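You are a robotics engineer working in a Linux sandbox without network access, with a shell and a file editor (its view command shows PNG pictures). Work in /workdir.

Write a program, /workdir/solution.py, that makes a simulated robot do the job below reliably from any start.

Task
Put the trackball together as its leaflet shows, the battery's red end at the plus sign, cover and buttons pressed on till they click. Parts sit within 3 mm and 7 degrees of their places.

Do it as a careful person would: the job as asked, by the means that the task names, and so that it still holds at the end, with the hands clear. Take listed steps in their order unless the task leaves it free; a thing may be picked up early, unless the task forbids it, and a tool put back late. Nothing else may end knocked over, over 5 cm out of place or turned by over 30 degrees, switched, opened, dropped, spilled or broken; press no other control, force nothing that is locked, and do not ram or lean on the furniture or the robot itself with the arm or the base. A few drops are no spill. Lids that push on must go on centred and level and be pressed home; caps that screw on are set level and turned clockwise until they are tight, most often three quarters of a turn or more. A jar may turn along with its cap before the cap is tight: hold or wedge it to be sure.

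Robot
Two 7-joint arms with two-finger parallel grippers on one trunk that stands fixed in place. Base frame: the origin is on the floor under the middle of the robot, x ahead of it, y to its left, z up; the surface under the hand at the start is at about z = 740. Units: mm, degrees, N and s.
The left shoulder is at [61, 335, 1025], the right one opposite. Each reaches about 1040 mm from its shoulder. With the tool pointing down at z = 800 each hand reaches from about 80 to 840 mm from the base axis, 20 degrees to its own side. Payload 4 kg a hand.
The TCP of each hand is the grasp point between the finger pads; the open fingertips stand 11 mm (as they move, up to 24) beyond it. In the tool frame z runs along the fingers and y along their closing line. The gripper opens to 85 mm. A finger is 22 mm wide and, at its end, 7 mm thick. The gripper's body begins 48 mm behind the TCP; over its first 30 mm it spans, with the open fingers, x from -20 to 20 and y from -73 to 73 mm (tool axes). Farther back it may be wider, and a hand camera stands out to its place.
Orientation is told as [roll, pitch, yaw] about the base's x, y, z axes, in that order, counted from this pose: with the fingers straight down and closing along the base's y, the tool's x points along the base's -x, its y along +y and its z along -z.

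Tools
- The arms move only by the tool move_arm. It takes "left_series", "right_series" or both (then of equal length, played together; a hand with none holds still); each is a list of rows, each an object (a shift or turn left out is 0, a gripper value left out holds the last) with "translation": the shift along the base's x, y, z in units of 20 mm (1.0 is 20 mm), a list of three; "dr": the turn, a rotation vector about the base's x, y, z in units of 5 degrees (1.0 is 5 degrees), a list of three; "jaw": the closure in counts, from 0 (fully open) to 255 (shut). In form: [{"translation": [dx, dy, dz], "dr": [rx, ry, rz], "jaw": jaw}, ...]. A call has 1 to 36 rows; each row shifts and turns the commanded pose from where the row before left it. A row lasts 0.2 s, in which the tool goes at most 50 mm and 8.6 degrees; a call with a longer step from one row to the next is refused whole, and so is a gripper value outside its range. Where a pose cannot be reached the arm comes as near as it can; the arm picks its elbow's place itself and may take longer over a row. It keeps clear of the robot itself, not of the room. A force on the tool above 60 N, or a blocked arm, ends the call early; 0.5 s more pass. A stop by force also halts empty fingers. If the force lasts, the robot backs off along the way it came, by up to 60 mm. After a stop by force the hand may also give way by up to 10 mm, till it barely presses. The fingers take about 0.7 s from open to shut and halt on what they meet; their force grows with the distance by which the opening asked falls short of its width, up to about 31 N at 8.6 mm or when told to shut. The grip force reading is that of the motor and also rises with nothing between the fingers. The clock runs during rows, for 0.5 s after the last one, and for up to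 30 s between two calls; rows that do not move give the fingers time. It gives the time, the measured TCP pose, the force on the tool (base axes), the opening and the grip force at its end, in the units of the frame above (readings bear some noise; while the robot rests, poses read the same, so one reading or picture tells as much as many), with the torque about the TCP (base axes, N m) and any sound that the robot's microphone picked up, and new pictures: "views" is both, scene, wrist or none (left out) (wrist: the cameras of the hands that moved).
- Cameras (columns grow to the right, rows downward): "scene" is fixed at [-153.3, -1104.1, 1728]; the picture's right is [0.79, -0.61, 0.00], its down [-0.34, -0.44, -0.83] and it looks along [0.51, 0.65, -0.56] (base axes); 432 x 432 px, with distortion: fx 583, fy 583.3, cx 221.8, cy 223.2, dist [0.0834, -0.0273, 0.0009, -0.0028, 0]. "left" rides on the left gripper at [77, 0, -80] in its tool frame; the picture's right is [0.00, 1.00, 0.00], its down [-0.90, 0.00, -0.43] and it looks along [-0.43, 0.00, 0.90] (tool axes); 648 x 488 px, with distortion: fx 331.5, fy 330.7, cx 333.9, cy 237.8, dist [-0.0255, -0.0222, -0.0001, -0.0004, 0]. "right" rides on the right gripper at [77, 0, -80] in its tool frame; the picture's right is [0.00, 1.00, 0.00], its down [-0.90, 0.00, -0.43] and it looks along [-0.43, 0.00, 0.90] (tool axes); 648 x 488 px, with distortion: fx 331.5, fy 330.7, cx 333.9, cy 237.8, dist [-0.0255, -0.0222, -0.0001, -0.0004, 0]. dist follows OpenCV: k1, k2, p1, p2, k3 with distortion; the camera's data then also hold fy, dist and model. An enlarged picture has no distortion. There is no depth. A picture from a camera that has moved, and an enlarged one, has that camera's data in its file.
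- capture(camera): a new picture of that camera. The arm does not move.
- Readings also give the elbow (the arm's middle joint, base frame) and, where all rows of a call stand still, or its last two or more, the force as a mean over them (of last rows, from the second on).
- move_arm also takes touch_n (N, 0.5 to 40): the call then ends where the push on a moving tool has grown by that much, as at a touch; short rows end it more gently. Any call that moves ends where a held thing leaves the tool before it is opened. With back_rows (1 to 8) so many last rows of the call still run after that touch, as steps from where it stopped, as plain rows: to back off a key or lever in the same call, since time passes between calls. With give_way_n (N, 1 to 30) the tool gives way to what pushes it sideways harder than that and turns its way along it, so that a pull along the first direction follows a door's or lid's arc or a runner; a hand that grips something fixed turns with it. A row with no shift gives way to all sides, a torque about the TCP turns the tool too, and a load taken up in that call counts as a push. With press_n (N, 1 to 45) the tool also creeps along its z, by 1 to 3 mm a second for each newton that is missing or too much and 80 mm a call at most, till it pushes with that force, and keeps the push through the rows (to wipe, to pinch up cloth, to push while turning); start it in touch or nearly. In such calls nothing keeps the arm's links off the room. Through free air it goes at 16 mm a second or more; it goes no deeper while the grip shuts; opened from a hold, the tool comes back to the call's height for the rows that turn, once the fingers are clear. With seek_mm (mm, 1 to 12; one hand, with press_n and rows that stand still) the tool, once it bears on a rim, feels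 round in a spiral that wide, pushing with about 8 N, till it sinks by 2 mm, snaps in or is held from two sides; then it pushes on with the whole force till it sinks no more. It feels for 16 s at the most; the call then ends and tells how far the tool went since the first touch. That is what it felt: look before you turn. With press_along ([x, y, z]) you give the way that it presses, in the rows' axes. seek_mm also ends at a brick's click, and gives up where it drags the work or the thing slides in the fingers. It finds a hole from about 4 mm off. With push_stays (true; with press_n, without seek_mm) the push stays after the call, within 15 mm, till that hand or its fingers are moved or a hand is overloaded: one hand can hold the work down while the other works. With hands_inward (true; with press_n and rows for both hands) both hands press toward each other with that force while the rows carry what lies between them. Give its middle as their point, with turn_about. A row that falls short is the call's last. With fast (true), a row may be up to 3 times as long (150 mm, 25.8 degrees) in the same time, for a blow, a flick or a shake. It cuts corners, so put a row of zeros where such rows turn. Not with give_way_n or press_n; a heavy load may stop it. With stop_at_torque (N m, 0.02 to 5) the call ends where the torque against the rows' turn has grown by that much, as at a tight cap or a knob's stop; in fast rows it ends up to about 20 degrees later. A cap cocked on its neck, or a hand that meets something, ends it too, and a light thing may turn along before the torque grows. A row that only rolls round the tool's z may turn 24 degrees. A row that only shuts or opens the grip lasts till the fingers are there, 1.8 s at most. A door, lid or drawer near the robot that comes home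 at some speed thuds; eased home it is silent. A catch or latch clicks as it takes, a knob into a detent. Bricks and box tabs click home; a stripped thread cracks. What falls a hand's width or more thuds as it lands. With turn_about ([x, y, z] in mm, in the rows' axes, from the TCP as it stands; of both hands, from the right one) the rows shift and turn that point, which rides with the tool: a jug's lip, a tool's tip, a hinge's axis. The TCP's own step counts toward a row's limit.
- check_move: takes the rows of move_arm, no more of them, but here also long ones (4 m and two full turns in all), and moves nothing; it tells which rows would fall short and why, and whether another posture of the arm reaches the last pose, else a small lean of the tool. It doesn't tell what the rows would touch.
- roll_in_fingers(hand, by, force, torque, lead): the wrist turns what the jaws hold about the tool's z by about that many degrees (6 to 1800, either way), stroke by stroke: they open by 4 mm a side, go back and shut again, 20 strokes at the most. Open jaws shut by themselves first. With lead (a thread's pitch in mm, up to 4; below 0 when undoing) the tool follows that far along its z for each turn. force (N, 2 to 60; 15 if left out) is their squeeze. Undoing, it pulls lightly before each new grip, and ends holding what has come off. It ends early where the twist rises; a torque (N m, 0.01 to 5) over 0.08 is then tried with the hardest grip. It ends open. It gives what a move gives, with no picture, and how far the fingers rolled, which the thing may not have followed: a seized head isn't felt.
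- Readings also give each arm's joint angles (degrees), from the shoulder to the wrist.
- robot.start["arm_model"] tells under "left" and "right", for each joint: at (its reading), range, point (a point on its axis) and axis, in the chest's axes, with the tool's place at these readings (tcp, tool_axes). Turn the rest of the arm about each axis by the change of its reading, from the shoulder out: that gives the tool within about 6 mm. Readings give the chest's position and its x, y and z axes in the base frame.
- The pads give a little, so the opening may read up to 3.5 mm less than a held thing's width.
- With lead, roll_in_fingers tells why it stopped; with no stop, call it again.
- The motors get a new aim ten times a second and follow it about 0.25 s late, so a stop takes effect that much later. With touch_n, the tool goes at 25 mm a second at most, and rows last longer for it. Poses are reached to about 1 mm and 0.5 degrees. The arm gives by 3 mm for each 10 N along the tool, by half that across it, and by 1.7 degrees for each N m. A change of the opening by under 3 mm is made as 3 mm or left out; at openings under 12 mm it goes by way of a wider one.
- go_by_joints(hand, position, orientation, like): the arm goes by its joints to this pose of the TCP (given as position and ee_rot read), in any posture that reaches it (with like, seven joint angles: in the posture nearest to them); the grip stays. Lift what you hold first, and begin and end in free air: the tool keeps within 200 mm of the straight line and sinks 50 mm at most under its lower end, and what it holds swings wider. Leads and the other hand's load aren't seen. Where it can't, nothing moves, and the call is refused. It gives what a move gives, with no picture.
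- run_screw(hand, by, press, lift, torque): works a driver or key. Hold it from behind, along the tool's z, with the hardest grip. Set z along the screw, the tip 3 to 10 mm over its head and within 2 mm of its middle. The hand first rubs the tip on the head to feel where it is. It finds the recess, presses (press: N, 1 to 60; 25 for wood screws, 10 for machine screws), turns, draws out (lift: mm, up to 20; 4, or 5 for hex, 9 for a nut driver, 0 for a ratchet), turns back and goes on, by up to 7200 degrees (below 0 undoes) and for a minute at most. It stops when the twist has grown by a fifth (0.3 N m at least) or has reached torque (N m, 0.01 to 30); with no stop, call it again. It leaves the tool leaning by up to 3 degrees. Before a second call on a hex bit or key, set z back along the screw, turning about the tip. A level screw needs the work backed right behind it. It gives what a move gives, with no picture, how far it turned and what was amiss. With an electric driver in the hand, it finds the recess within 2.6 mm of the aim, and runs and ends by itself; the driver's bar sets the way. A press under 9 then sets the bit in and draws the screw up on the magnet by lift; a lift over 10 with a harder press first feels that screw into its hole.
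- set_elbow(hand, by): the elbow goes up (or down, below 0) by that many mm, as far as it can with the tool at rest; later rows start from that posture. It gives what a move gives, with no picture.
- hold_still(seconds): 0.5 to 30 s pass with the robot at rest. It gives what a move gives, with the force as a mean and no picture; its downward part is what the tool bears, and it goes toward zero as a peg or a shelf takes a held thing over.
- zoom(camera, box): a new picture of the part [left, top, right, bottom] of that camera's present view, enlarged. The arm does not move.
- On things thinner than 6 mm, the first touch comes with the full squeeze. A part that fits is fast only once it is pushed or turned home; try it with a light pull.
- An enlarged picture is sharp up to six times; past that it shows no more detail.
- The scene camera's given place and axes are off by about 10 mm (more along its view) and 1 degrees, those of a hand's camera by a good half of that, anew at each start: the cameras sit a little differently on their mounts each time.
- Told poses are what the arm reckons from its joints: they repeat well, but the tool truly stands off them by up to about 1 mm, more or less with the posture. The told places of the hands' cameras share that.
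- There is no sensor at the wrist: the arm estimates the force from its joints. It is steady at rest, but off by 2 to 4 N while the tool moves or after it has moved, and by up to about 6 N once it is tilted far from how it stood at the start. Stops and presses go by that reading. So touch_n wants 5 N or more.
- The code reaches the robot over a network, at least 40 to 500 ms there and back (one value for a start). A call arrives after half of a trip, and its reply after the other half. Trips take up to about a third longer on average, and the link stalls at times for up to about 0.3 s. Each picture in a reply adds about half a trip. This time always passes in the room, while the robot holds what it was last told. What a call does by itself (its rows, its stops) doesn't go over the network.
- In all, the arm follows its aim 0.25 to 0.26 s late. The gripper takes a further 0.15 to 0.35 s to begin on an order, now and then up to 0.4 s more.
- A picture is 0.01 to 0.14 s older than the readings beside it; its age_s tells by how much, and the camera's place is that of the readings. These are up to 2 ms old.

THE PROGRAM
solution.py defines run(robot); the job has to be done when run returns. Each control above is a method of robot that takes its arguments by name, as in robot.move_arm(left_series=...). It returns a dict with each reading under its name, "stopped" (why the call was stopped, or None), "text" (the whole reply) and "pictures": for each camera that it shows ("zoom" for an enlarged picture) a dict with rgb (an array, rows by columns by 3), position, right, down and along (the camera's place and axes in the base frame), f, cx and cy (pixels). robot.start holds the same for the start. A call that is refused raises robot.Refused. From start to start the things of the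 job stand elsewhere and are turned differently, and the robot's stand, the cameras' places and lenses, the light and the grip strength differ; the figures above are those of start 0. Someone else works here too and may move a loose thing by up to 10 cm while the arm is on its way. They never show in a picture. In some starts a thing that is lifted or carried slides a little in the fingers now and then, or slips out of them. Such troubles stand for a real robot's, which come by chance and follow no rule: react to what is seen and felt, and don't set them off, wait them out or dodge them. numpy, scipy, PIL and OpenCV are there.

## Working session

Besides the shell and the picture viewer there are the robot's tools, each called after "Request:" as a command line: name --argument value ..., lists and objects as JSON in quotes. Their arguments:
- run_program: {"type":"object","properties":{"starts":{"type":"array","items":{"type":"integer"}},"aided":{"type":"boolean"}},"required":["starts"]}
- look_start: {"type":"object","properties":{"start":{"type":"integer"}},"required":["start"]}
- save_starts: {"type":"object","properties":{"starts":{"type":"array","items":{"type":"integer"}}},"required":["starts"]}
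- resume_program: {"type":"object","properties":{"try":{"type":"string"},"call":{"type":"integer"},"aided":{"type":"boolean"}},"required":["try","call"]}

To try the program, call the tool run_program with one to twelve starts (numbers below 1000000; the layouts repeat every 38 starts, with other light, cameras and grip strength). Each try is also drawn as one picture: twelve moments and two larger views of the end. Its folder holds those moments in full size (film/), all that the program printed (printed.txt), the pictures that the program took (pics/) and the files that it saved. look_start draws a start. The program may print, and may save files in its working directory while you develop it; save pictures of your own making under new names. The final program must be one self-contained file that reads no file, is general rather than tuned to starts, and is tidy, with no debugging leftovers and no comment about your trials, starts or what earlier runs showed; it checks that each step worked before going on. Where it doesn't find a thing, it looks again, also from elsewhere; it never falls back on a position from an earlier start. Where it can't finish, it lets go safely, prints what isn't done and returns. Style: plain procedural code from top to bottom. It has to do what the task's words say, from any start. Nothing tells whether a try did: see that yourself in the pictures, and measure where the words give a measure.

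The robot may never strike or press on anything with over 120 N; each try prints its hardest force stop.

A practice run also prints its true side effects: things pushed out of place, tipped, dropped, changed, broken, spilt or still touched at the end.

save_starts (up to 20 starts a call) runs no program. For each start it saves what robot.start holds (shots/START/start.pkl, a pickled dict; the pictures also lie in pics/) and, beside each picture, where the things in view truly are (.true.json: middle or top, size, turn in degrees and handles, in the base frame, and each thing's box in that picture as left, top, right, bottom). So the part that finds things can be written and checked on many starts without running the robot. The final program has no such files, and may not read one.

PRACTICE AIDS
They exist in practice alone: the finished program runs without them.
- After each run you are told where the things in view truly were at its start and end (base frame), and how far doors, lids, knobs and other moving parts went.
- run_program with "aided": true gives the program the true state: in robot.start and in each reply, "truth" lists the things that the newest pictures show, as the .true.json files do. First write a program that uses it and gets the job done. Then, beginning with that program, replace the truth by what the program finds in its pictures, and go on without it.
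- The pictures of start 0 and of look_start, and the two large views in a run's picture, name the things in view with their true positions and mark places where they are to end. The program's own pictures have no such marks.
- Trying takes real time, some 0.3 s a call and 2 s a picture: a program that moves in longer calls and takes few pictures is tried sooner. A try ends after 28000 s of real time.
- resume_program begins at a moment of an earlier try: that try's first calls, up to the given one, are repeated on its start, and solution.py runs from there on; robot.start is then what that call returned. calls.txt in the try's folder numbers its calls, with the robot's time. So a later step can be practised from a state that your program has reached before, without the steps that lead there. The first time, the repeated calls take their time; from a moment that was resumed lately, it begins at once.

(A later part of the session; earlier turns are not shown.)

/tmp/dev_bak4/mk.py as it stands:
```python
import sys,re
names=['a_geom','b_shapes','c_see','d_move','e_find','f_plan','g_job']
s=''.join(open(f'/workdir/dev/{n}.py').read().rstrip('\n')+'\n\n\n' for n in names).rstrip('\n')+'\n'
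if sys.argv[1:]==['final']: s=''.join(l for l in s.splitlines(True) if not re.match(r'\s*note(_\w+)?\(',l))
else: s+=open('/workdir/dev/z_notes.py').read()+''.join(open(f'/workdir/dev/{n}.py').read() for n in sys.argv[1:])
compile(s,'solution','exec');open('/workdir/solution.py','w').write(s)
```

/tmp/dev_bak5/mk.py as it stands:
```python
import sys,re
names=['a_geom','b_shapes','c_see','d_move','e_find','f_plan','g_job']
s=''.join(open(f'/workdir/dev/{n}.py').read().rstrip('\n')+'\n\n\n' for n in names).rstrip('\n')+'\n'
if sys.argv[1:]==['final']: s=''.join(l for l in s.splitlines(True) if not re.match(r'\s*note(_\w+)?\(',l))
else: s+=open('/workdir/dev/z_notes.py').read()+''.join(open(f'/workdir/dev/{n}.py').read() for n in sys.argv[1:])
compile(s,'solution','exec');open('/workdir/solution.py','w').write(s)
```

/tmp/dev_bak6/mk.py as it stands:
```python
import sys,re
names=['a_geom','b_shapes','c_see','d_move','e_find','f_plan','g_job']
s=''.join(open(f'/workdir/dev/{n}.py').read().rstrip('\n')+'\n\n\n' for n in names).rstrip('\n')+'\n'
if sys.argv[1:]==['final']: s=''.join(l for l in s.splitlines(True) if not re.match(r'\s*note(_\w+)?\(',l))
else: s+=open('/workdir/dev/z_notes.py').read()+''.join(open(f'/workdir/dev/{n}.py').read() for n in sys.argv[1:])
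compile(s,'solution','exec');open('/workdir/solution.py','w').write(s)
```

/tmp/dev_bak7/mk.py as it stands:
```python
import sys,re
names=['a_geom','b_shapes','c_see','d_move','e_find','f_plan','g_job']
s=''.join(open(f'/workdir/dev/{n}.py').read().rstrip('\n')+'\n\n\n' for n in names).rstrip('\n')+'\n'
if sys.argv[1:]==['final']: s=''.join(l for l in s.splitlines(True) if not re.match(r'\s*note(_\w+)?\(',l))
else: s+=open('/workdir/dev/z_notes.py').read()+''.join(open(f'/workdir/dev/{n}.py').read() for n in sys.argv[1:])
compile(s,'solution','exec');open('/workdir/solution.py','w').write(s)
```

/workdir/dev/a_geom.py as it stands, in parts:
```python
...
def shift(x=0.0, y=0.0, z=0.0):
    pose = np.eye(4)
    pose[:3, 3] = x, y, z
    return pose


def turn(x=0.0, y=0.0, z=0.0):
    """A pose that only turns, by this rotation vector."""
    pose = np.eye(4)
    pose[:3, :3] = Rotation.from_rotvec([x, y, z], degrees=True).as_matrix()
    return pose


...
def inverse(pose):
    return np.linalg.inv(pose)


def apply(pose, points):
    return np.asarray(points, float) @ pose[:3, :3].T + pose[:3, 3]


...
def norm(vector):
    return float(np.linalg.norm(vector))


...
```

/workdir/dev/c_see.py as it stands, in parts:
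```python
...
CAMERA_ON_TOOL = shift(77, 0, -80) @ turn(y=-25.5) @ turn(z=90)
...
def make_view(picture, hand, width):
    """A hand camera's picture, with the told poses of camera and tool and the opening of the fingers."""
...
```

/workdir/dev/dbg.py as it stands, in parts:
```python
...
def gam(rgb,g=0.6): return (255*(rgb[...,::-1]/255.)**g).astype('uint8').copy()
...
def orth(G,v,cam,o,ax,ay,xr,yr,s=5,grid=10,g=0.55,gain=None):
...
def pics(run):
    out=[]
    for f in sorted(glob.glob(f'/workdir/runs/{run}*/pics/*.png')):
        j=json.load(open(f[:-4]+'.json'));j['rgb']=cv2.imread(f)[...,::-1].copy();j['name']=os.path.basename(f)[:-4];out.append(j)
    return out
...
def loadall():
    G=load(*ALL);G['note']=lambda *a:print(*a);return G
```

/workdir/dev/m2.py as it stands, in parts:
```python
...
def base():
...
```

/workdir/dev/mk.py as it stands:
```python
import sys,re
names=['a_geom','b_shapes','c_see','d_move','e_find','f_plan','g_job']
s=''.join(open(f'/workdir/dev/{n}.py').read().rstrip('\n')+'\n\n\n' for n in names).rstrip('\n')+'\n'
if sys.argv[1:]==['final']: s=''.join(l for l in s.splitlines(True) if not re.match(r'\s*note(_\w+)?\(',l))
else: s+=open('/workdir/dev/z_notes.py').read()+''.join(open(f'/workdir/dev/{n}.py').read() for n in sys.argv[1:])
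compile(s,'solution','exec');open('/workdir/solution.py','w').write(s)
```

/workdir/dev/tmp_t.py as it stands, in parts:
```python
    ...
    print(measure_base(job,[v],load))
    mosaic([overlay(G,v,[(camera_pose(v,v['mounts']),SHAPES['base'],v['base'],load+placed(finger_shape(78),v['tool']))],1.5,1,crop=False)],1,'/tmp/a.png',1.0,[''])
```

View /workdir/runs/046_start221/film.png

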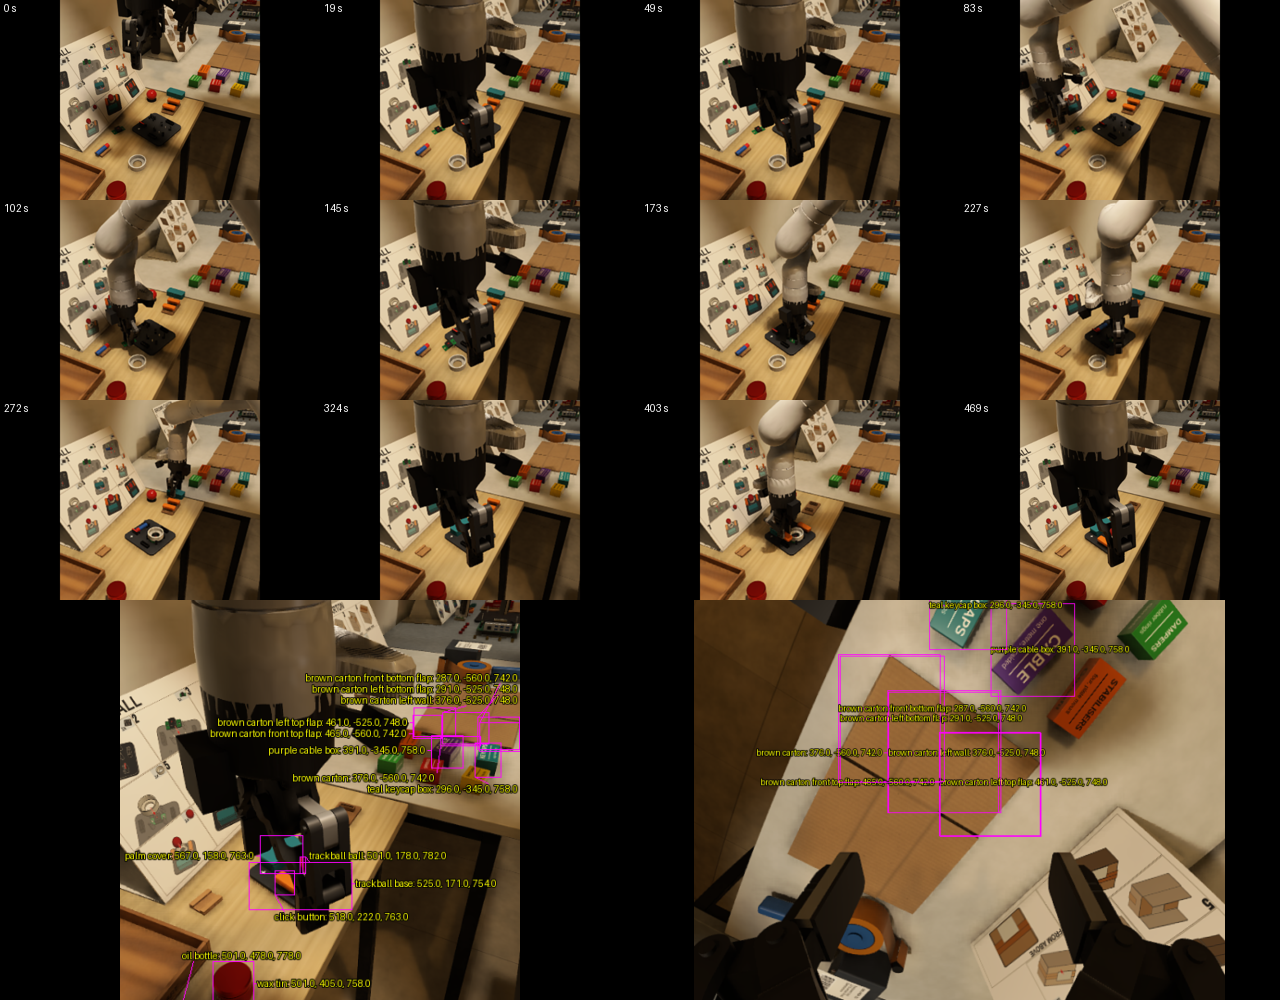

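View /workdir/runs/046_start222/film.png

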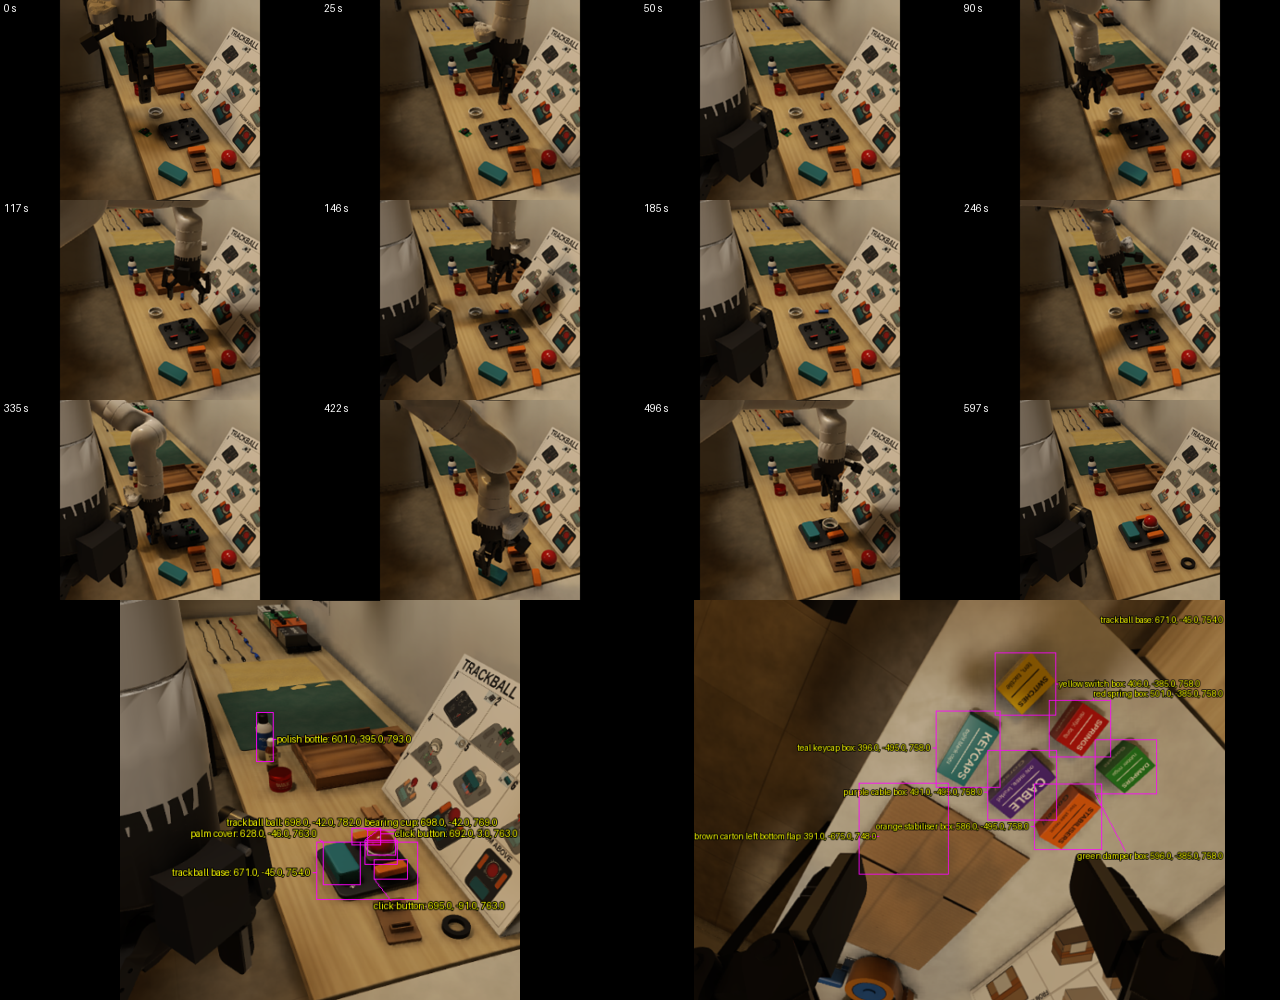

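```bash
cd /workdir/runs/046_start222 && awk '{printf "%s:%s ", $2, substr($4,1,4)} END {print ""}' calls.txt | fold -w 220; ls pics | wc -l; ls pics | grep png | tr '\n' ' ' | cut -c1-2500; sed -n 1,58p /workdir/dev/b_shapes.py
```

```text
2.5:go_b 5.9:go_b 8.9:move 9.1:capt 11.3:move 11.5:capt 13.8:move 14.0:capt 19.5:move 22.5:move 22.7:capt 24.9:move 25.1:capt 27.4:move 27.6:capt 32.7:move 32.9:capt 35.5:move 35.7:capt 38.1:move 38.3:capt 40.8:move 41.0
:capt 49.7:move 56.3:move 56.5:capt 61.1:move 61.3:capt 63.8:move 64.0:capt 82.5:move 89.9:move 90.1:zoom 91.9:move 92.1:zoom 94.3:move 95.8:move 97.5:move 97.7:zoom 99.4:move 102.1:move 102.3:zoom 102.7:capt 104.0:move 
104.2:zoom 104.5:capt 105.6:move 107.4:move 108.9:move 110.7:move 114.0:move 114.2:capt 116.8:move 117.0:capt 123.2:move 128.5:move 128.8:zoom 130.6:move 130.8:zoom 133.0:move 134.5:move 136.2:move 136.5:zoom 138.1:move 
141.3:move 143.1:move 143.3:capt 145.8:move 146.0:capt 148.4:move 148.6:capt 152.1:move 152.3:capt 154.6:move 154.8:capt 157.0:move 157.2:capt 162.0:move 164.9:move 165.1:capt 167.3:move 167.6:capt 169.8:move 170.0:capt 
184.9:move 190.4:move 190.7:zoom 192.4:move 192.7:zoom 194.7:move 196.3:move 197.4:move 199.9:move 200.1:capt 202.6:move 202.9:capt 205.7:move 205.9:capt 209.6:move 209.8:capt 212.1:move 212.3:capt 214.7:move 214.9:capt 
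220.3:move 223.3:move 223.5:capt 225.8:move 226.0:capt 228.2:move 228.4:capt 245.5:move 245.7:zoom 247.5:move 247.7:zoom 249.9:move 251.4:move 253.1:move 253.3:zoom 255.0:move 258.1:move 261.0:move 261.2:capt 264.4:move 
264.6:capt 267.3:move 267.5:capt 270.9:move 271.1:capt 273.6:move 273.8:capt 276.1:move 276.3:capt 281.1:move 284.8:move 285.0:capt 287.5:move 287.7:capt 289.9:move 290.1:capt 317.7:move 317.9:zoom 319.7:move 319.9:zoom 
321.9:move 323.4:move 325.4:move 325.6:zoom 327.3:move 331.8:move 332.0:zoom 333.5:move 335.3:move 336.6:move 338.3:move 342.2:move 342.4:zoom 344.1:move 344.3:zoom 346.4:move 347.9:move 349.4:move 349.6:zoom 351.2:move 
356.7:move 356.9:zoom 357.3:capt 358.6:move 358.8:zoom 359.2:capt 360.2:move 362.3:move 363.8:move 365.6:move 369.5:move 369.7:capt 372.1:move 372.4:capt 378.5:move 385.3:move 385.5:zoom 387.4:move 387.6:zoom 389.6:move 
391.2:move 393.2:move 393.4:zoom 395.1:move 399.2:move 399.4:zoom 400.0:capt 401.3:move 401.5:zoom 401.8:capt 402.9:move 404.2:move 405.1:move 406.7:move 408.4:move 410.4:move 410.6:capt 413.0:move 413.2:capt 418.0:move 
418.2:zoom 419.9:move 420.1:zoom 422.3:move 423.8:move 425.8:move 426.0:zoom 427.6:move 432.3:move 432.5:zoom 432.9:capt 434.1:move 434.4:zoom 434.7:capt 435.8:move 437.8:move 439.1:move 440.8:move 442.9:move 443.2:capt 
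445.7:move 445.9:capt 448.0:move 449.1:move 450.5:move 451.6:move 452.7:move 453.8:move 454.9:move 456.1:move 457.6:move 459.3:move 459.5:capt 462.0:move 462.2:capt 469.4:move 469.6:zoom 471.3:move 471.5:zoom 473.5:move 
475.0:move 477.2:move 477.4:zoom 479.1:move 484.4:move 484.6:zoom 485.0:capt 486.5:move 486.7:zoom 487.0:capt 488.1:move 489.7:move 491.2:move 492.9:move 496.5:move 496.7:capt 499.1:move 499.3:capt 502.1:move 503.2:move 
504.6:move 505.7:move 506.9:move 508.0:move 509.5:move 511.5:move 511.7:capt 514.4:move 514.6:capt 522.0:move 522.2:zoom 524.1:move 524.3:zoom 526.3:move 527.8:move 529.5:move 529.8:zoom 531.4:move 536.0:move 536.2:zoom 
536.5:capt 538.0:move 538.2:zoom 538.6:capt 539.7:move 540.8:move 542.1:move 543.9:move 545.5:move 545.7:capt 548.1:move 548.3:capt 551.2:move 552.3:move 553.7:move 554.8:move 555.9:move 557.1:move 558.6:move 560.4:move 
560.5:capt 563.0:move 563.2:capt 566.5:move 566.8:zoom 568.5:move 568.7:zoom 570.6:move 572.1:move 574.1:move 575.6:move 579.0:move 579.2:capt 580.5:move 580.7:capt 581.8:move 583.3:move 584.9:move 586.6:move 588.3:move 
588.5:capt 591.2:move 591.4:capt 597.0:move 
242
000_left.png 000_right.png 000_scene.png 005_left.png 008_left.png 010_left.png 014_right.png 017_right.png 019_right.png 022_right.png 024_right.png 027_right.png 029_right.png 034_left.png 036_left.png 039_left.png 044_zoom.png 046_zoom.png 051_zoom.png 055_zoom.png 056_right.png 058_zoom.png 059_right.png 066_right.png 069_right.png 073_zoom.png 076_zoom.png 080_zoom.png 085_left.png 088_left.png 090_left.png 092_left.png 095_left.png 097_left.png 101_right.png 103_right.png 105_right.png 109_zoom.png 111_zoom.png 117_left.png 119_left.png 122_left.png 124_left.png 126_left.png 128_left.png 132_right.png 134_right.png 136_right.png 139_zoom.png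 141_zoom.png 145_zoom.png 150_right.png 152_right.png 154_right.png 156_right.png 158_right.png 161_right.png 164_left.png 166_left.png 168_left.png 171_zoom.png 173_zoom.png 177_zoom.png 180_zoom.png 187_zoom.png 189_zoom.png 193_zoom.png 197_zoom.png 198_left.png 200_zoom.png 201_left.png 207_left.png 209_left.png 213_zoom.png 215_zoom.png 219_zoom.png 223_zoom.png 224_right.png 226_zoom.png 227_right.png 234_right.png 236_right.png 238_zoom.png 240_zoom.png 245_zoom.png 248_zoom.png 249_right.png 251_zoom.png 252_right.png 258_right.png 261_right.png 272_right.png 274_right.png 277_zoom.png 279_zoom.png 283_zoom.png 286_zoom.png 287_right.png 289_zoom.png 290_right.png 297_right.png 299_right.png 308_right.png 310_right.png 312_zoom.png 315_zoom.png 319_zoom.png 322_zoom.png 323_right.png 325_zoom.png 326_right.png 332_right.png 334_right.png 344_right.png 346_right.png 348_zoom.png 350_zoom.png 356_right.png 358_right.png 365_right.png 367_right.png 
# ---------------------------------------------------------------------------
# The trackball's parts and the gripper. A part's frame lies in the middle of
# its underside, x along its length; that of battery and ball lies in their centre.
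# ---------------------------------------------------------------------------

TABLE = 740.0
BAY, WELL = -43.0, 26.15  # where the battery bay and the ball's well lie along the base's y


def base_shape():
    a, b = 4.65, 1.12
    cross = np.array([[a, -b], [a, b], [b, b], [b, a], [-b, a], [-b, b],
                      [-a, b], [-a, -b], [-b, -b], [-b, -a], [b, -a], [b, -b]])
    plate = rounded(127, 135, 15)
    pieces = [solid(layers((plate, 1.2), (plate, 9), (rounded(125, 133, 14), 10)), "grey", 4.0),
              marking(cross + [46.4, -42.4], 10.1, "light", 1.3),
              marking(rounded(4.5, 24.9, 0, 30.5, BAY), 27, "red", 2.5)]
    for side in (1, -1):
        pin, point = circle(2, 17.05 * side, WELL, 10), circle(0.75, 17.05 * side, WELL, 10)
        pieces += [solid(layers((pin, 10), (pin, 15.6), (point, 17.8)), "light", 2.5),
                   solid(box(26 * side, 33 * side, BAY - 12.5, BAY + 12.5, 10, 26.9)),
                   solid(box(41.7 * side, 52.7 * side, 6.3, 38.3, 10, 20))]
        pieces += [solid(box(18 * side, 22 * side, BAY + 8 * k, BAY + 12 * k, 10, 20)) for k in (1, -1)]
    for angle in (45, 135, 225, 315):
        pieces += [solid(apply(shift(y=WELL) @ turn(z=angle), box(inner, 31, -4, 4, 10, top)))
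                   for inner, top in ((22, 21), (27, 29))]
    return pieces


def sensor_shape():
    return [solid(box(-21.85, 21.85, -11.9, 11.9, 0.3, 1.8), "green"), solid(box(-9, 9, -11.9, 11.9, 1.8, 10), "dark"),
            marking(circle(3, steps=12), 10, "red"),
            *[marking(circle(2.75, x, 0, 12), 1.8, "green", hole=True) for x in (17, -17)]]


def battery_shape():
    return [solid(layers((circle(7.1, steps=32), start), (circle(7.1, steps=32), end))[:, [2, 0, 1]], tone)
            for start, end, tone in ((-24.9, 11, "blue"), (11, 23.2, "red"))]


def cup_shape():
    wall = circle(26.15, steps=48)
    return [solid(layers((wall, 0), (wall, 15.5), (circle(25.65, steps=48), 16)), "white", 4.0),
            marking(circle(23), 16, "light", 4.0, hole=True),
            *placed([marking(circle(14), 0, "white", 4.0, hole=True)], turn(x=180))]


def cover_shape():
    rim = rounded(77.7, 37.5, 8)
    return [solid(layers((rim, 19), (rim, 22), (rounded(73.7, 33.5, 6), 24)), "green", 2.5),
            solid(box(-36.5, 36.5, -16.75, 16.75, 0, 19), "green", 2.5)]


def button_shape():
    rim, face = rounded(51.3, 19.5, 5), rounded(48.3, 16.5, 3.5)
    return [solid(layers((face, 10), (rim, 11.5), (rim, 20.5), (face, 22)), "orange"),
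            solid(box(-13, 13, -2, 2, 0, 10), "dark")]
```

```bash
cd /workdir/dev && cat > u15.py <<'E'
from dbg import *
import sys
G=loadall();G['note']=lambda *a:None;globals().update({k:v for k,v in G.items() if k[0]!='_'})
ims=[]
for line in sys.stdin:
    run,x,y,a=line.split();base=shift(float(x),float(y),740)@turn(z=float(a))
    best=None
    for p in pics(run):
        if 'zoom' in p['name'] or 'scene' in p['name']: continue
        v=make_view(p,'left',85);cam=v['tool']@CAMERA_ON_TOOL
        c=apply(inverse(cam),apply(base,[0,0,16]))
        if norm(c)>240 or norm(c[:2])>15: continue
        im=orth(G,v,cam,apply(base,[0,0,17]),base[:3,0],base[:3,1],(-70,70),(-75,65),s=2,grid=1000).astype(int)
        b,g,r=np.moveaxis(im,2,0)
        blue=((b>r+25)&(b>g+10))[190:245,80:170].sum(); green=((g>r+20)&(g>b+10))[45:115,85:195].sum()
        white=(im.min(2)>130)[20:135,80:200].sum()
        s=min(blue,600)+min(green,400)-white
        if best is None or s>best[0]: best=(s,im.astype('uint8'),p['name'])
    im=best[1].copy();cv2.putText(im,run[-3:]+' '+best[2],(3,275),0,0.45,(255,255,255),1);ims.append(im)
while len(ims)%4: ims.append(ims[0]*0)
cv2.imwrite('/tmp/a.png',np.vstack([np.hstack(ims[i:i+4]) for i in range(0,len(ims),4)]))
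E
python3 u15.py <<'E'
046_start214 628 -59 82
046_start215 692 77 -97
046_start216 679 73 -82
046_start217 599 138 -89
046_start218 581 60 -90
046_start219 512 -5 175
046_start220 541 16 11
046_start221 525 171 73
046_start222 671 -45 -88
046_start223 702 48 -90
046_start224 587 -37 -91
046_start225 578 122 -92
E
```

```text
(no output)
```

View /tmp/a.png

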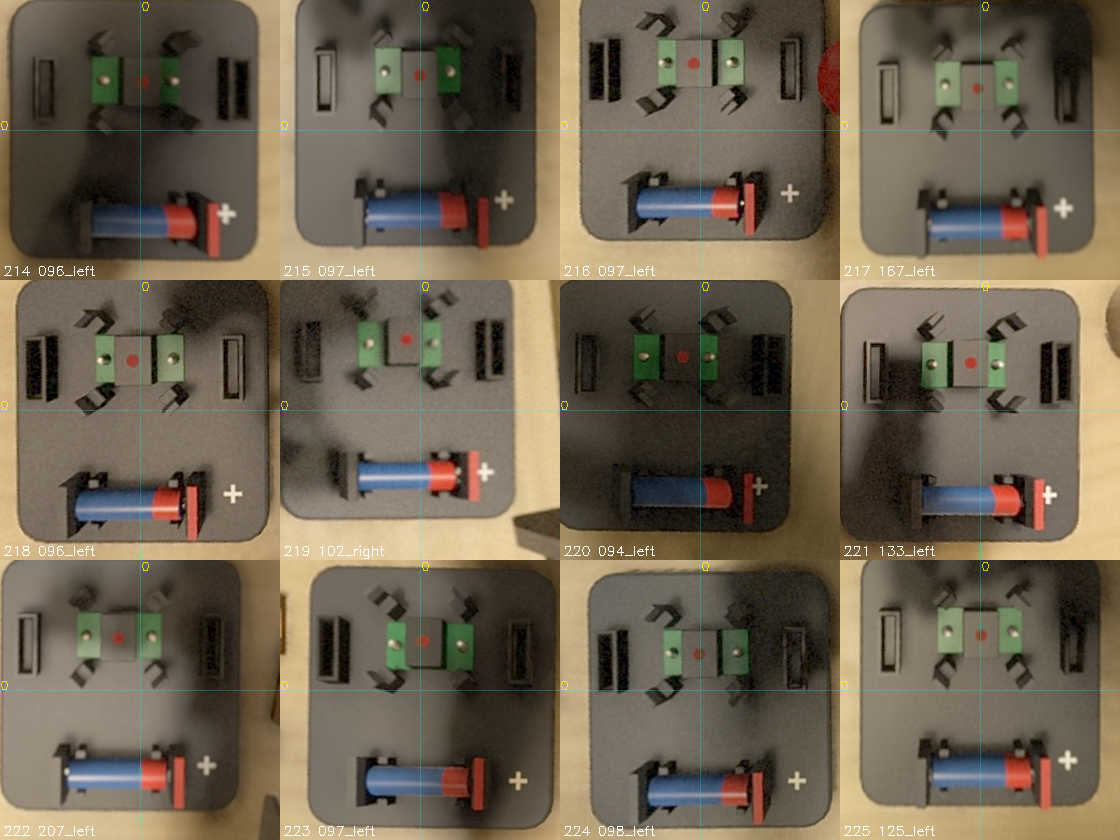

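```bash
cd /workdir/dev && cat > u16.py <<'E'
from dbg import *
import sys
ims=[]
for spec in sys.argv[1:]:
    run,lo,hi=spec.split(':')
    for p in pics(run):
        k=int(p['name'][:3])
        if 'zoom' in p['name'] and int(lo)<=k<=int(hi):
            im=cv2.resize(gam(p['rgb']),(160,120),interpolation=cv2.INTER_AREA);cv2.putText(im,run[-3:]+' '+p['name'][:3],(2,12),0,0.42,(0,255,255),1);ims.append(im)
    while len(ims)%8: ims.append(ims[0]*0)
cv2.imwrite('/tmp/a.png',np.vstack([np.hstack(ims[i:i+8]) for i in range(0,len(ims),8)]))
E
python3 u16.py 046_start217:0:167 046_start225:0:125 046_start222:70:205; for r in 217 225; do ls ../runs/046_start$r/pics | grep png | sed 's/.png//;s/_zoom/z/;s/_left/l/;s/_right/r/' | tr '\n' ' '; echo; done
```

```text
000l 000r 000_scene 005l 007l 009l 013r 016r 018r 021r 023r 026r 030l 033l 035l 037l 042z 044z 049z 053z 054r 056z 057r 069r 071r 076z 078z 082z 087l 089l 092l 094l 096l 099l 102r 105r 107r 111z 113z 118z 122l 124l 127l 129l 131l 133l 137r 139r 141r 146z 148z 153z 156z 157l 159z 160l 167l 169l 171z 173z 177z 181z 182l 184z 185l 192l 194l 197z 199z 203z 206z 207l 209z 210l 217l 219l 230l 232l 234z 237z 241z 244z 245l 247z 248l 255l 257l 266l 268l 270z 273z 277z 280z 281l 283z 284l 290l 293l 302l 304l 306z 308z 315l 317l 323l 325l 
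000l 000r 000_scene 006l 008l 011l 015r 018r 020r 023r 025r 028r 030r 035l 037l 039l 042l 045z 047z 050l 052l 054l 058r 060r 063r 067z 070z 074z 078z 079l 081z 082l 096l 098l 100z 102z 107z 110z 111l 114z 115l 122l 125l 127z 129z 134z 137z 138l 140z 141l 149l 151l 154z 156z 160z 164z 165l 167z 168l 174l 176l 187l 189l 192z 194z 198z 201z 202l 204z 205l 213l 215l 225l 227l 229z 231z 236z 239z 240l 242z 243l 250l 252l 261l 263l 266z 268z 274l 276l 283l 285l 
```

View /tmp/a.png

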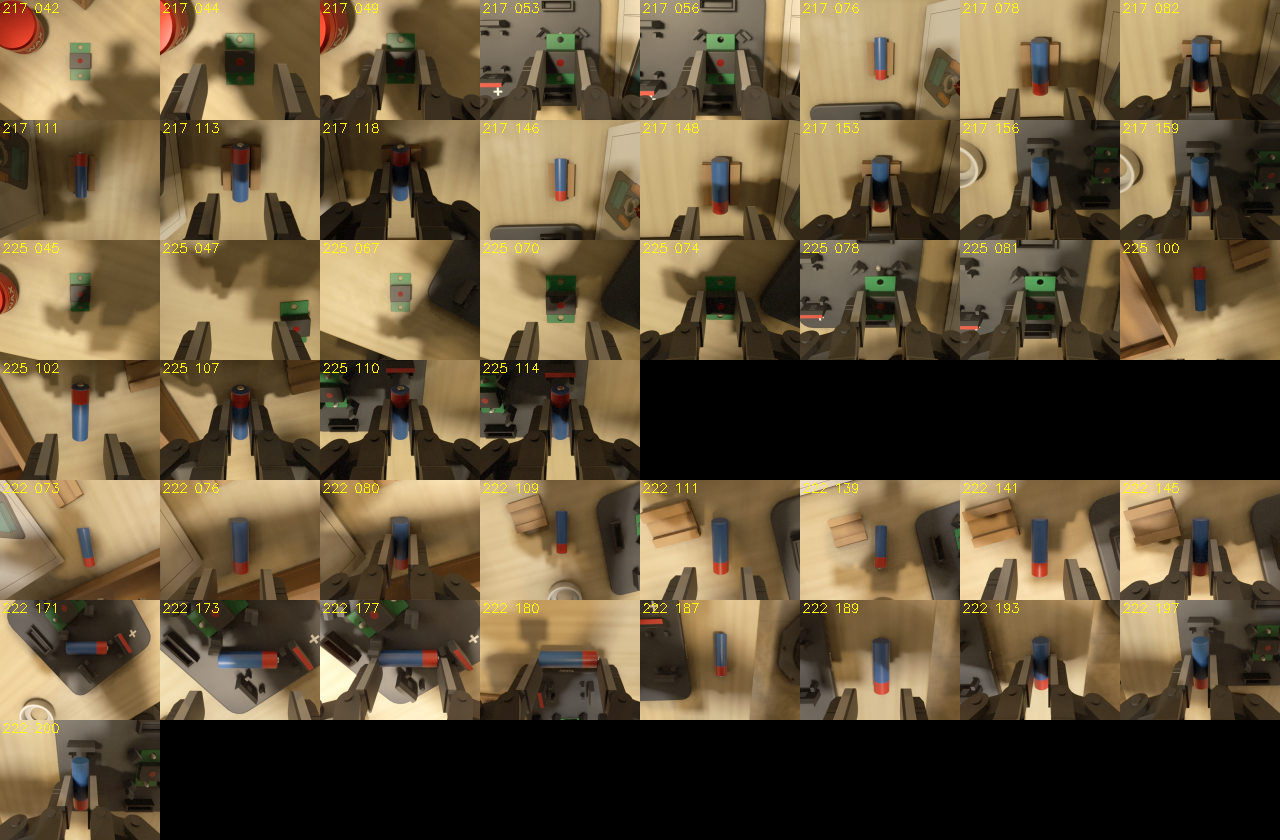

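```bash
cd /workdir/dev && cp ../solution.py /tmp/final_046.py && python3 mk.py && sed -n 68,80p ../runs/046_start217/calls.txt | tr '\n' ';'; python3 - <<'E'
from dbg import *
for p in pics('046_start217'):
    if p['name'][:3] in('082','118','153'): print(p['name'],np.array(p['position']),np.array(p['along']))
E
```

```text
68 142.6 s move_arm;69 143.6 s move_arm;70 146.3 s move_arm;71 146.4 s capture;72 148.7 s move_arm;73 148.8 s capture;74 151.2 s move_arm;75 151.3 s capture;76 154.8 s move_arm;77 154.9 s capture;78 156.9 s move_arm;79 157.1 s capture;80 159.2 s move_arm;082_zoom [632.4 339.8 852.9] [ 0.   -0.43 -0.9 ]
118_zoom [635.2 187.3 852. ] [-0.    0.43 -0.9 ]
153_zoom [631.6 341.6 852.1] [ 0.01 -0.43 -0.9 ]
```

Request:
run_program --starts '[217]'

```text
start 217: the program ran to its end; ended at 441 s after 273 calls; force stops 0; side effects: none; picture: runs/047_start217/film.png
truly, at the start (base frame, mm): trackball base middle [599.0, 138.0, 754.0], turned -89.0 degrees; sensor board middle [516.0, 334.0, 745.0], turned -143.0 degrees; blue battery middle [634.0, 263.0, 751.0], turned -89.0 degrees; bearing cup middle [467.0, 137.0, 748.0], turned 122.0 degrees; trackball ball middle [634.0, -50.0, 766.0], turned -97.0 degrees; palm cover middle [468.0, -56.0, 752.0], turned 41.0 degrees; click button middle [553.0, -14.0, 758.0], turned -80.0 degrees; click button middle [561.0, -57.0, 758.0], turned -80.0 degrees; green damper box middle [496.0, -235.0, 758.0], turned -93.0 degrees; wax tin middle [501.0, 405.0, 758.0], turned -90.0 degrees; card cradle middle [634.0, 263.0, 744.0], turned -89.0 degrees; red spring box middle [401.0, -235.0, 758.0], turned -85.0 degrees; button holder middle [557.0, -36.0, 747.0], turned -80.0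 degrees; ball stand middle [634.0, -50.0, 744.0], turned -97.0 degrees; orange stabiliser box middle [486.0, -345.0, 758.0], turned -87.0 degrees; oil bottle middle [501.0, 478.0, 778.0], turned -90.0 degrees
truly, at the end (base frame, mm): trackball base middle [599.0, 138.0, 754.0], turned -89.0 degrees; bearing cup middle [626.0, 138.0, 769.0], turned -171.0 degrees; trackball ball middle [626.0, 138.0, 782.0], turned 175.0 degrees; palm cover middle [556.0, 137.0, 763.0], turned -89.0 degrees; click button middle [623.0, 91.0, 763.0], turned 91.0 degrees; click button middle [620.0, 185.0, 763.0], turned 91.0 degrees; polish bottle middle [501.0, 545.0, 793.0], turned -90.0 degrees; oil bottle middle [501.0, 478.0, 778.0], turned -90.0 degrees; brown carton left wall middle [376.0, -525.0, 748.0], turned to 2.0 degrees (shut 90.0, open 0.0); brown carton left top flap middle [461.0, -525.0, 748.0], turned to 0.0 degrees (shut 90.0, open 0.0); purple cable box middle [391.0, -345.0, 758.0], turned -96.0 degrees; brown carton left bottom flap middle [291.0, -525.0, 748.0], turned to 0.0 degrees (shut 90.0, open 0.0); brown carton middle [376.0, -560.0, 742.0], turned -90.0 degrees; wax tin middle [501.0, 405.0, 758.0], turned -90.0 degrees; teal keycap box middle [296.0, -345.0, 758.0], turned -86.0 degrees; brown carton front top flap middle [465.0, -560.0, 742.0], turned to 0.0 degrees (shut 90.0, open 0.0)
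truly, parts that move: brown carton left wall turns from 90 (shut) to 0 (open) degrees: 2 at the start, 2 to 2 on the way, 2 at the end; brown carton left top flap turns from 90 (shut) to 0 (open) degrees: 0 at the start, 0 to 0 on the way, 0 at the end; brown carton left bottom flap turns from 90 (shut) to 0 (open) degrees: 0 at the start, 0 to 0 on the way, 0 at the end; brown carton front top flap turns from 90 (shut) to 0 (open) degrees: 0 at the start, 0 to 0 on the way, 0 at the end
The trackball is assembled.
```

```bash
cd /workdir/dev && grep -v "candidate\|  base\|^.\{12,16\}  [a-z]* \[.* up " ../runs/047_start217/notes.txt | awk '/PLAN battery/{f=1} /PLAN cup/{f=0} f' | cut -c1-200; grep SETBACK ../runs/047_start217/notes.txt; grep -h -A7 "PLAN battery" ../runs/04[345]*/notes.txt | grep "PLAN\|pick at\|closed\|down" | cut -c12-120 | paste - - - - | awk '{print}' | grep " 75[01]\." | cut -c1-260
```

```text
 158.5 v33 PLAN battery left 14 [-89.81  -0.     0.  ] [-88.56  -0.     0.  ] [-0.    0.   22.19] 3.05 False
 165.6 v34   track battery 1 [-0.66  0.27  0.12  2.16  0.01  0.13] 0.97 [ 0.   -0.01 -0.12 -2.16 -0.01 -0.06] 0.98
 167.3 v35   track battery 1 [0.13 0.12 1.2  0.79 0.01 0.59] 0.96 [-0.   -0.68 -1.2  -0.79 -0.01  0.06] 0.95
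 167.3 v35   track battery 2 [-0.03  0.75  1.29  0.98  0.01 -0.09] 0.95 [-0.03 -0.33 -1.29 -0.98 -0.01  0.1 ] 0.98
 167.3 v35   pick at [633.13 262.41 751.1 ] -89.08 open 28 
 170.7 v35   down [ 0.3   0.48  0.03 -0.05  0.04  0.1 ]
 172.1 v35   closed 14.10
 172.1 v36   grip [-0.42  0.08 -0.06  0.   -0.05 -0.28] 1.00 
 176.6 v37     held first [ 0.06  0.1  -0.07 -0.   -0.01  0.1 ] 1.00
 176.6 v37   held [ 0.06  0.1  -0.07 -0.   -0.01  0.1 ] 1.00 
 178.0 v39     held first [ 0.08  0.05 -0.33 -0.   -0.02  0.04] 0.98
 178.0 v39   held [ 0.08  0.05 -0.33 -0.   -0.02  0.04] 0.98 
 179.2 v40     above [ 0.25 -1.   16.98] [-0.02  0.09 -0.2 ]
 181.1 v40     [move_arm] ["stopped in row 5 (left hand): the force on the tool changed by as much as was asked; the commanded pose now lies on the row's line, as far along as the tool got"]
 181.1 v40   lowered (0, 0) [-0.28 -0.08 -0.12] fall 0.00 [-0.8  0.3  1.3]
 189.6 v42   inspect battery 0.94 [[1.45 0.87]] 
 189.6 v42   still sensor 0.65 (0.8624995536773813, 2.5344453443664907)
 111.4 v22 SETBACK ['sensor']
 195.1 v44 SETBACK ['cup']
PLAN battery left 50 [175.15  10.    -0.  ] [-90.  10.  -0.] [ 0.    0.   17.16] 6.41 True	  pick at [736.45  31.78 751.1 ] -94.75 open 64 	  down [ 0.05 -0.04 -0.02  0.18  0.06 -0.03]	  closed 50.40
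PLAN battery left 14 [-110.74    0.      0.  ] [-82.79  -0.     0.  ] [-0.    0.   22.19] 3.05 False	  pick at [632.11  74.71 751.1 ] -111.16 open 28 	  down [ 0.01 -0.55  0.46  0.15  0.04 -0.25]	  closed 13.90
PLAN battery left 14 [-67.   0.   0.] [-83.87  -0.     0.  ] [-0.    0.   22.19] 3.05 False	  pick at [647.51 125.61 751.1 ] -67.41 open 28 	  down [ 0.02  0.59 -0.78 -0.08 -0.07 -0.05]	  closed 14.00
PLAN battery left 14 [-117.72    0.      0.  ] [-82.83  -0.     0.  ] [-0.    0.   22.19] 3.05 False	  pick at [689.56 191.3  751.1 ] -118.63 open 28 	  down [ 0.47  0.44 -0.08 -0.18  0.12 -0.11]	  closed 13.60
PLAN battery left 14 [-67.17   0.     0.  ] [-87.6  -0.    0. ] [-0.    0.   22.19] 3.05 False	  pick at [700.4  137.12 751.1 ] -68.27 open 28 	  down [-0.2  -0.36 -0.45 -0.05 -0.09  0.34]	  closed 14.00
PLAN battery left 14 [-119.22   -0.      0.  ] [-91.52  -0.     0.  ] [-0.    0.   22.19] 3.05 False	  pick at [672.42 162.06 751.1 ] -119.00 open 28 	  down [ 0.68  0.33  0.02 -0.    0.11  0.29]	  closed 14.10
PLAN battery left 14 [-105.54    0.      0.  ] [-86.69  -0.     0.  ] [-0.    0.   22.19] 3.05 False	  pick at [674.35  41.5  751.1 ] -105.56 open 28 	  down [-0.01  0.13  0.28  0.2   0.01  0.3 ]	  closed 14.10
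```

```bash
cd /workdir/dev && grep -v "candidate" ../runs/047_start217/notes.txt | awk '($1>75 && $1<112) || ($1>189 && $1<230)' | grep -v " up " | cut -c1-210; grep -h "left the\|leaves\|slip\|dropped" ../runs/04[3457]*/notes.txt | cut -c12-170 | sort | uniq -c | sort -rn | head
```

```text
  82.8 v14   track sensor 1 [-0.07 -0.01  0.75 -0.84  0.4  -0.17] 0.93 [ 0.06  0.12 -0.75  0.84 -0.41 -0.05] 0.93
  84.6 v15   track sensor 1 [ 0.51  0.31  0.74 -0.23 -0.21 -0.11] 0.92 [-0.16 -0.08 -0.74  0.23  0.21  0.02] 0.94
  84.6 v15   track sensor 2 [-0.26 -0.19 -0.55 -0.48 -0.13  0.09] 0.96 [-0.01  0.02  0.54  0.48  0.13 -0.01] 0.96
  84.6 v15   pick at [515.79 333.29 740.  ] 37.21 open 38 
  88.0 v15   down [-0.2   0.22  0.36  0.08 -0.17  0.02]
  89.3 v15   closed 24.00
  89.3 v16   grip [ 0.57  0.06  0.18 -0.   -0.02 -0.01] 0.97 
  95.0 v17     held first [-0.78  0.08  2.02 -0.01 -0.05  0.02] 0.99
  95.0 v17   held [-1.42  0.05  2.77 -0.03 -2.15 -0.01] 0.98 
  95.0 v18   base [ 0.29  0.07 -0.22 -0.   -0.01  0.06] 0.99 81 other [0.32 0.06] 0.99 0.99
  96.6 v19     held first [ 0.19 -0.02 -0.4  -0.   -0.05 -0.  ] 0.99
  96.6 v19   held [ 0.19 -0.02 -0.4  -0.   -0.05 -0.  ] 0.99 
  96.6 v20   base [-0.11  0.07 -0.1  -0.01 -0.01 -0.  ] 1.00 77 other [-0.12  0.07] 1.00 1.00
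  97.8 v20     above [ 0.05 -1.54 11.49] [-0.3   0.05  0.3 ]
  99.1 v20     [move_arm] ["stopped in row 4 (right hand): the force on the tool changed by as much as was asked; the commanded pose now lies on the row's line, as far along as the tool got"]
  99.1 v20   lowered (0, 0) [ 0.48 -0.    9.61] fall 0.00 [-1.1 -2.8 -2.2]
 100.1 v20     above [-0.62  0.23 11.71] [-0.09 -0.22  0.29]
 101.5 v20     [move_arm] ["stopped in row 4 (right hand): the force on the tool changed by as much as was asked; the commanded pose now lies on the row's line, as far along as the tool got"]
 101.5 v20   lowered (0, 0.5) [-0.66  0.84  9.72] fall 0.00 [ 0.7 -1.1 -1.7]
 102.3 v20     above [ 0.85 -1.21 12.01] [-0.1  -0.04  0.26]
 103.6 v20     [move_arm] ["stopped in row 4 (right hand): the force on the tool changed by as much as was asked; the commanded pose now lies on the row's line, as far along as the tool got"]
 103.6 v20   lowered (0, -0.5) [-0.08 -0.29  9.52] fall 0.00 [ 0.1 -3.3 -0.8]
 104.6 v20     above [-0.74 -0.71 11.71] [-0.09 -0.13  0.23]
 106.0 v20     [move_arm] ["stopped in row 4 (right hand): the force on the tool changed by as much as was asked; the commanded pose now lies on the row's line, as far along as the tool got"]
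 106.0 v20   lowered (-0.8, 0) [-0.69 -0.52  9.32] fall 0.00 [ 1.1 -1.2 -0.5]
 106.8 v20     above [ 0.76 -0.71 11.51] [-0.1  -0.04  0.26]
 108.2 v20     [move_arm] ["stopped in row 3 (right hand): the force on the tool changed by as much as was asked; the commanded pose now lies on the row's line, as far along as the tool got"]
 108.2 v20   lowered (0.8, 0) [0.69 0.29 9.31] fall 0.00 [ 0.9 -3.8 -1.3]
 109.5 v21     held first [ 0.12  0.03 -0.21 -0.    0.01 -0.04] 0.99
 109.5 v21   held [ 0.12  0.03 -0.21 -0.    0.01 -0.04] 0.99 
 109.5 v22   base [ 0.15 -0.01 -0.07 -0.   -0.   -0.03] 1.00 80 other [ 0.19 -0.01] 1.00 1.00
 111.4 v22     [move_arm] ['stopped in row 3 (right hand): the held thing left the tool; the commanded pose is now the measured one']
 111.4 v22 SETBACK ['sensor']
 189.6 v42   base [ 0.15 -0.02 -0.02 -0.03  0.02 -0.33] 0.87 325 other [ 0.19 -0.04] 0.88 0.87
 189.6 v42   inspect battery 0.94 [[1.45 0.87]] 
 189.6 v42   still sensor 0.65 (0.8624995536773813, 2.5344453443664907)
 189.6 v42 PLAN cup left 52 [-150.37    0.      0.  ] [-88.74  -0.     0.  ] [ 0.   0.  24.8] 0.00 False
 193.4 v43   track cup 1 [ 0.11  0.46  1.18  1.15  0.37 -0.  ] 0.96 [-0.09 -0.28 -1.18 -1.15 -0.37 -0.  ] 0.96
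 195.1 v44   track cup 1 [ 2.8   3.34 -0.63 -1.4   1.17  0.  ] 0.00 [ 0.58  0.71  0.63  1.4  -1.17 -0.  ] 0.02
 195.1 v44 SETBACK ['cup']
 218.9 v50   base [ 0.06 -0.31 -0.71 -0.    0.06  0.01] 0.91 843 other [ 0.09 -0.28] 0.89 0.91
 218.9 v50 base [599.42 137.57 740.  ] -88.55 leaflet [[688. 102.]]
 218.9 v50 PLAN cup left 52 [-149.21   -0.     -0.  ] [-88.55  -0.     0.  ] [ 0.   0.  24.8] 0.00 False
      1     [move_arm] ['stopped in row 9 (left hand): the held thing left the tool; the commanded pose is now the measured one']
      1     [move_arm] ['stopped in row 4 (left hand): the held thing left the tool; the commanded pose is now the measured one']
      1     [move_arm] ['stopped in row 3 (right hand): the held thing left the tool; the commanded pose is now the measured one']
      1     [move_arm] ['stopped in row 13 (left hand): the held thing left the tool; the commanded pose is now the measured one']
      1     [move_arm] ['stopped in row 12 (left hand): the held thing left the tool; the commanded pose is now the measured one']
```

```bash
cd /workdir/dev && python3 mk.py final && cmp ../solution.py /tmp/final_046.py && echo same
```

```text
same
```

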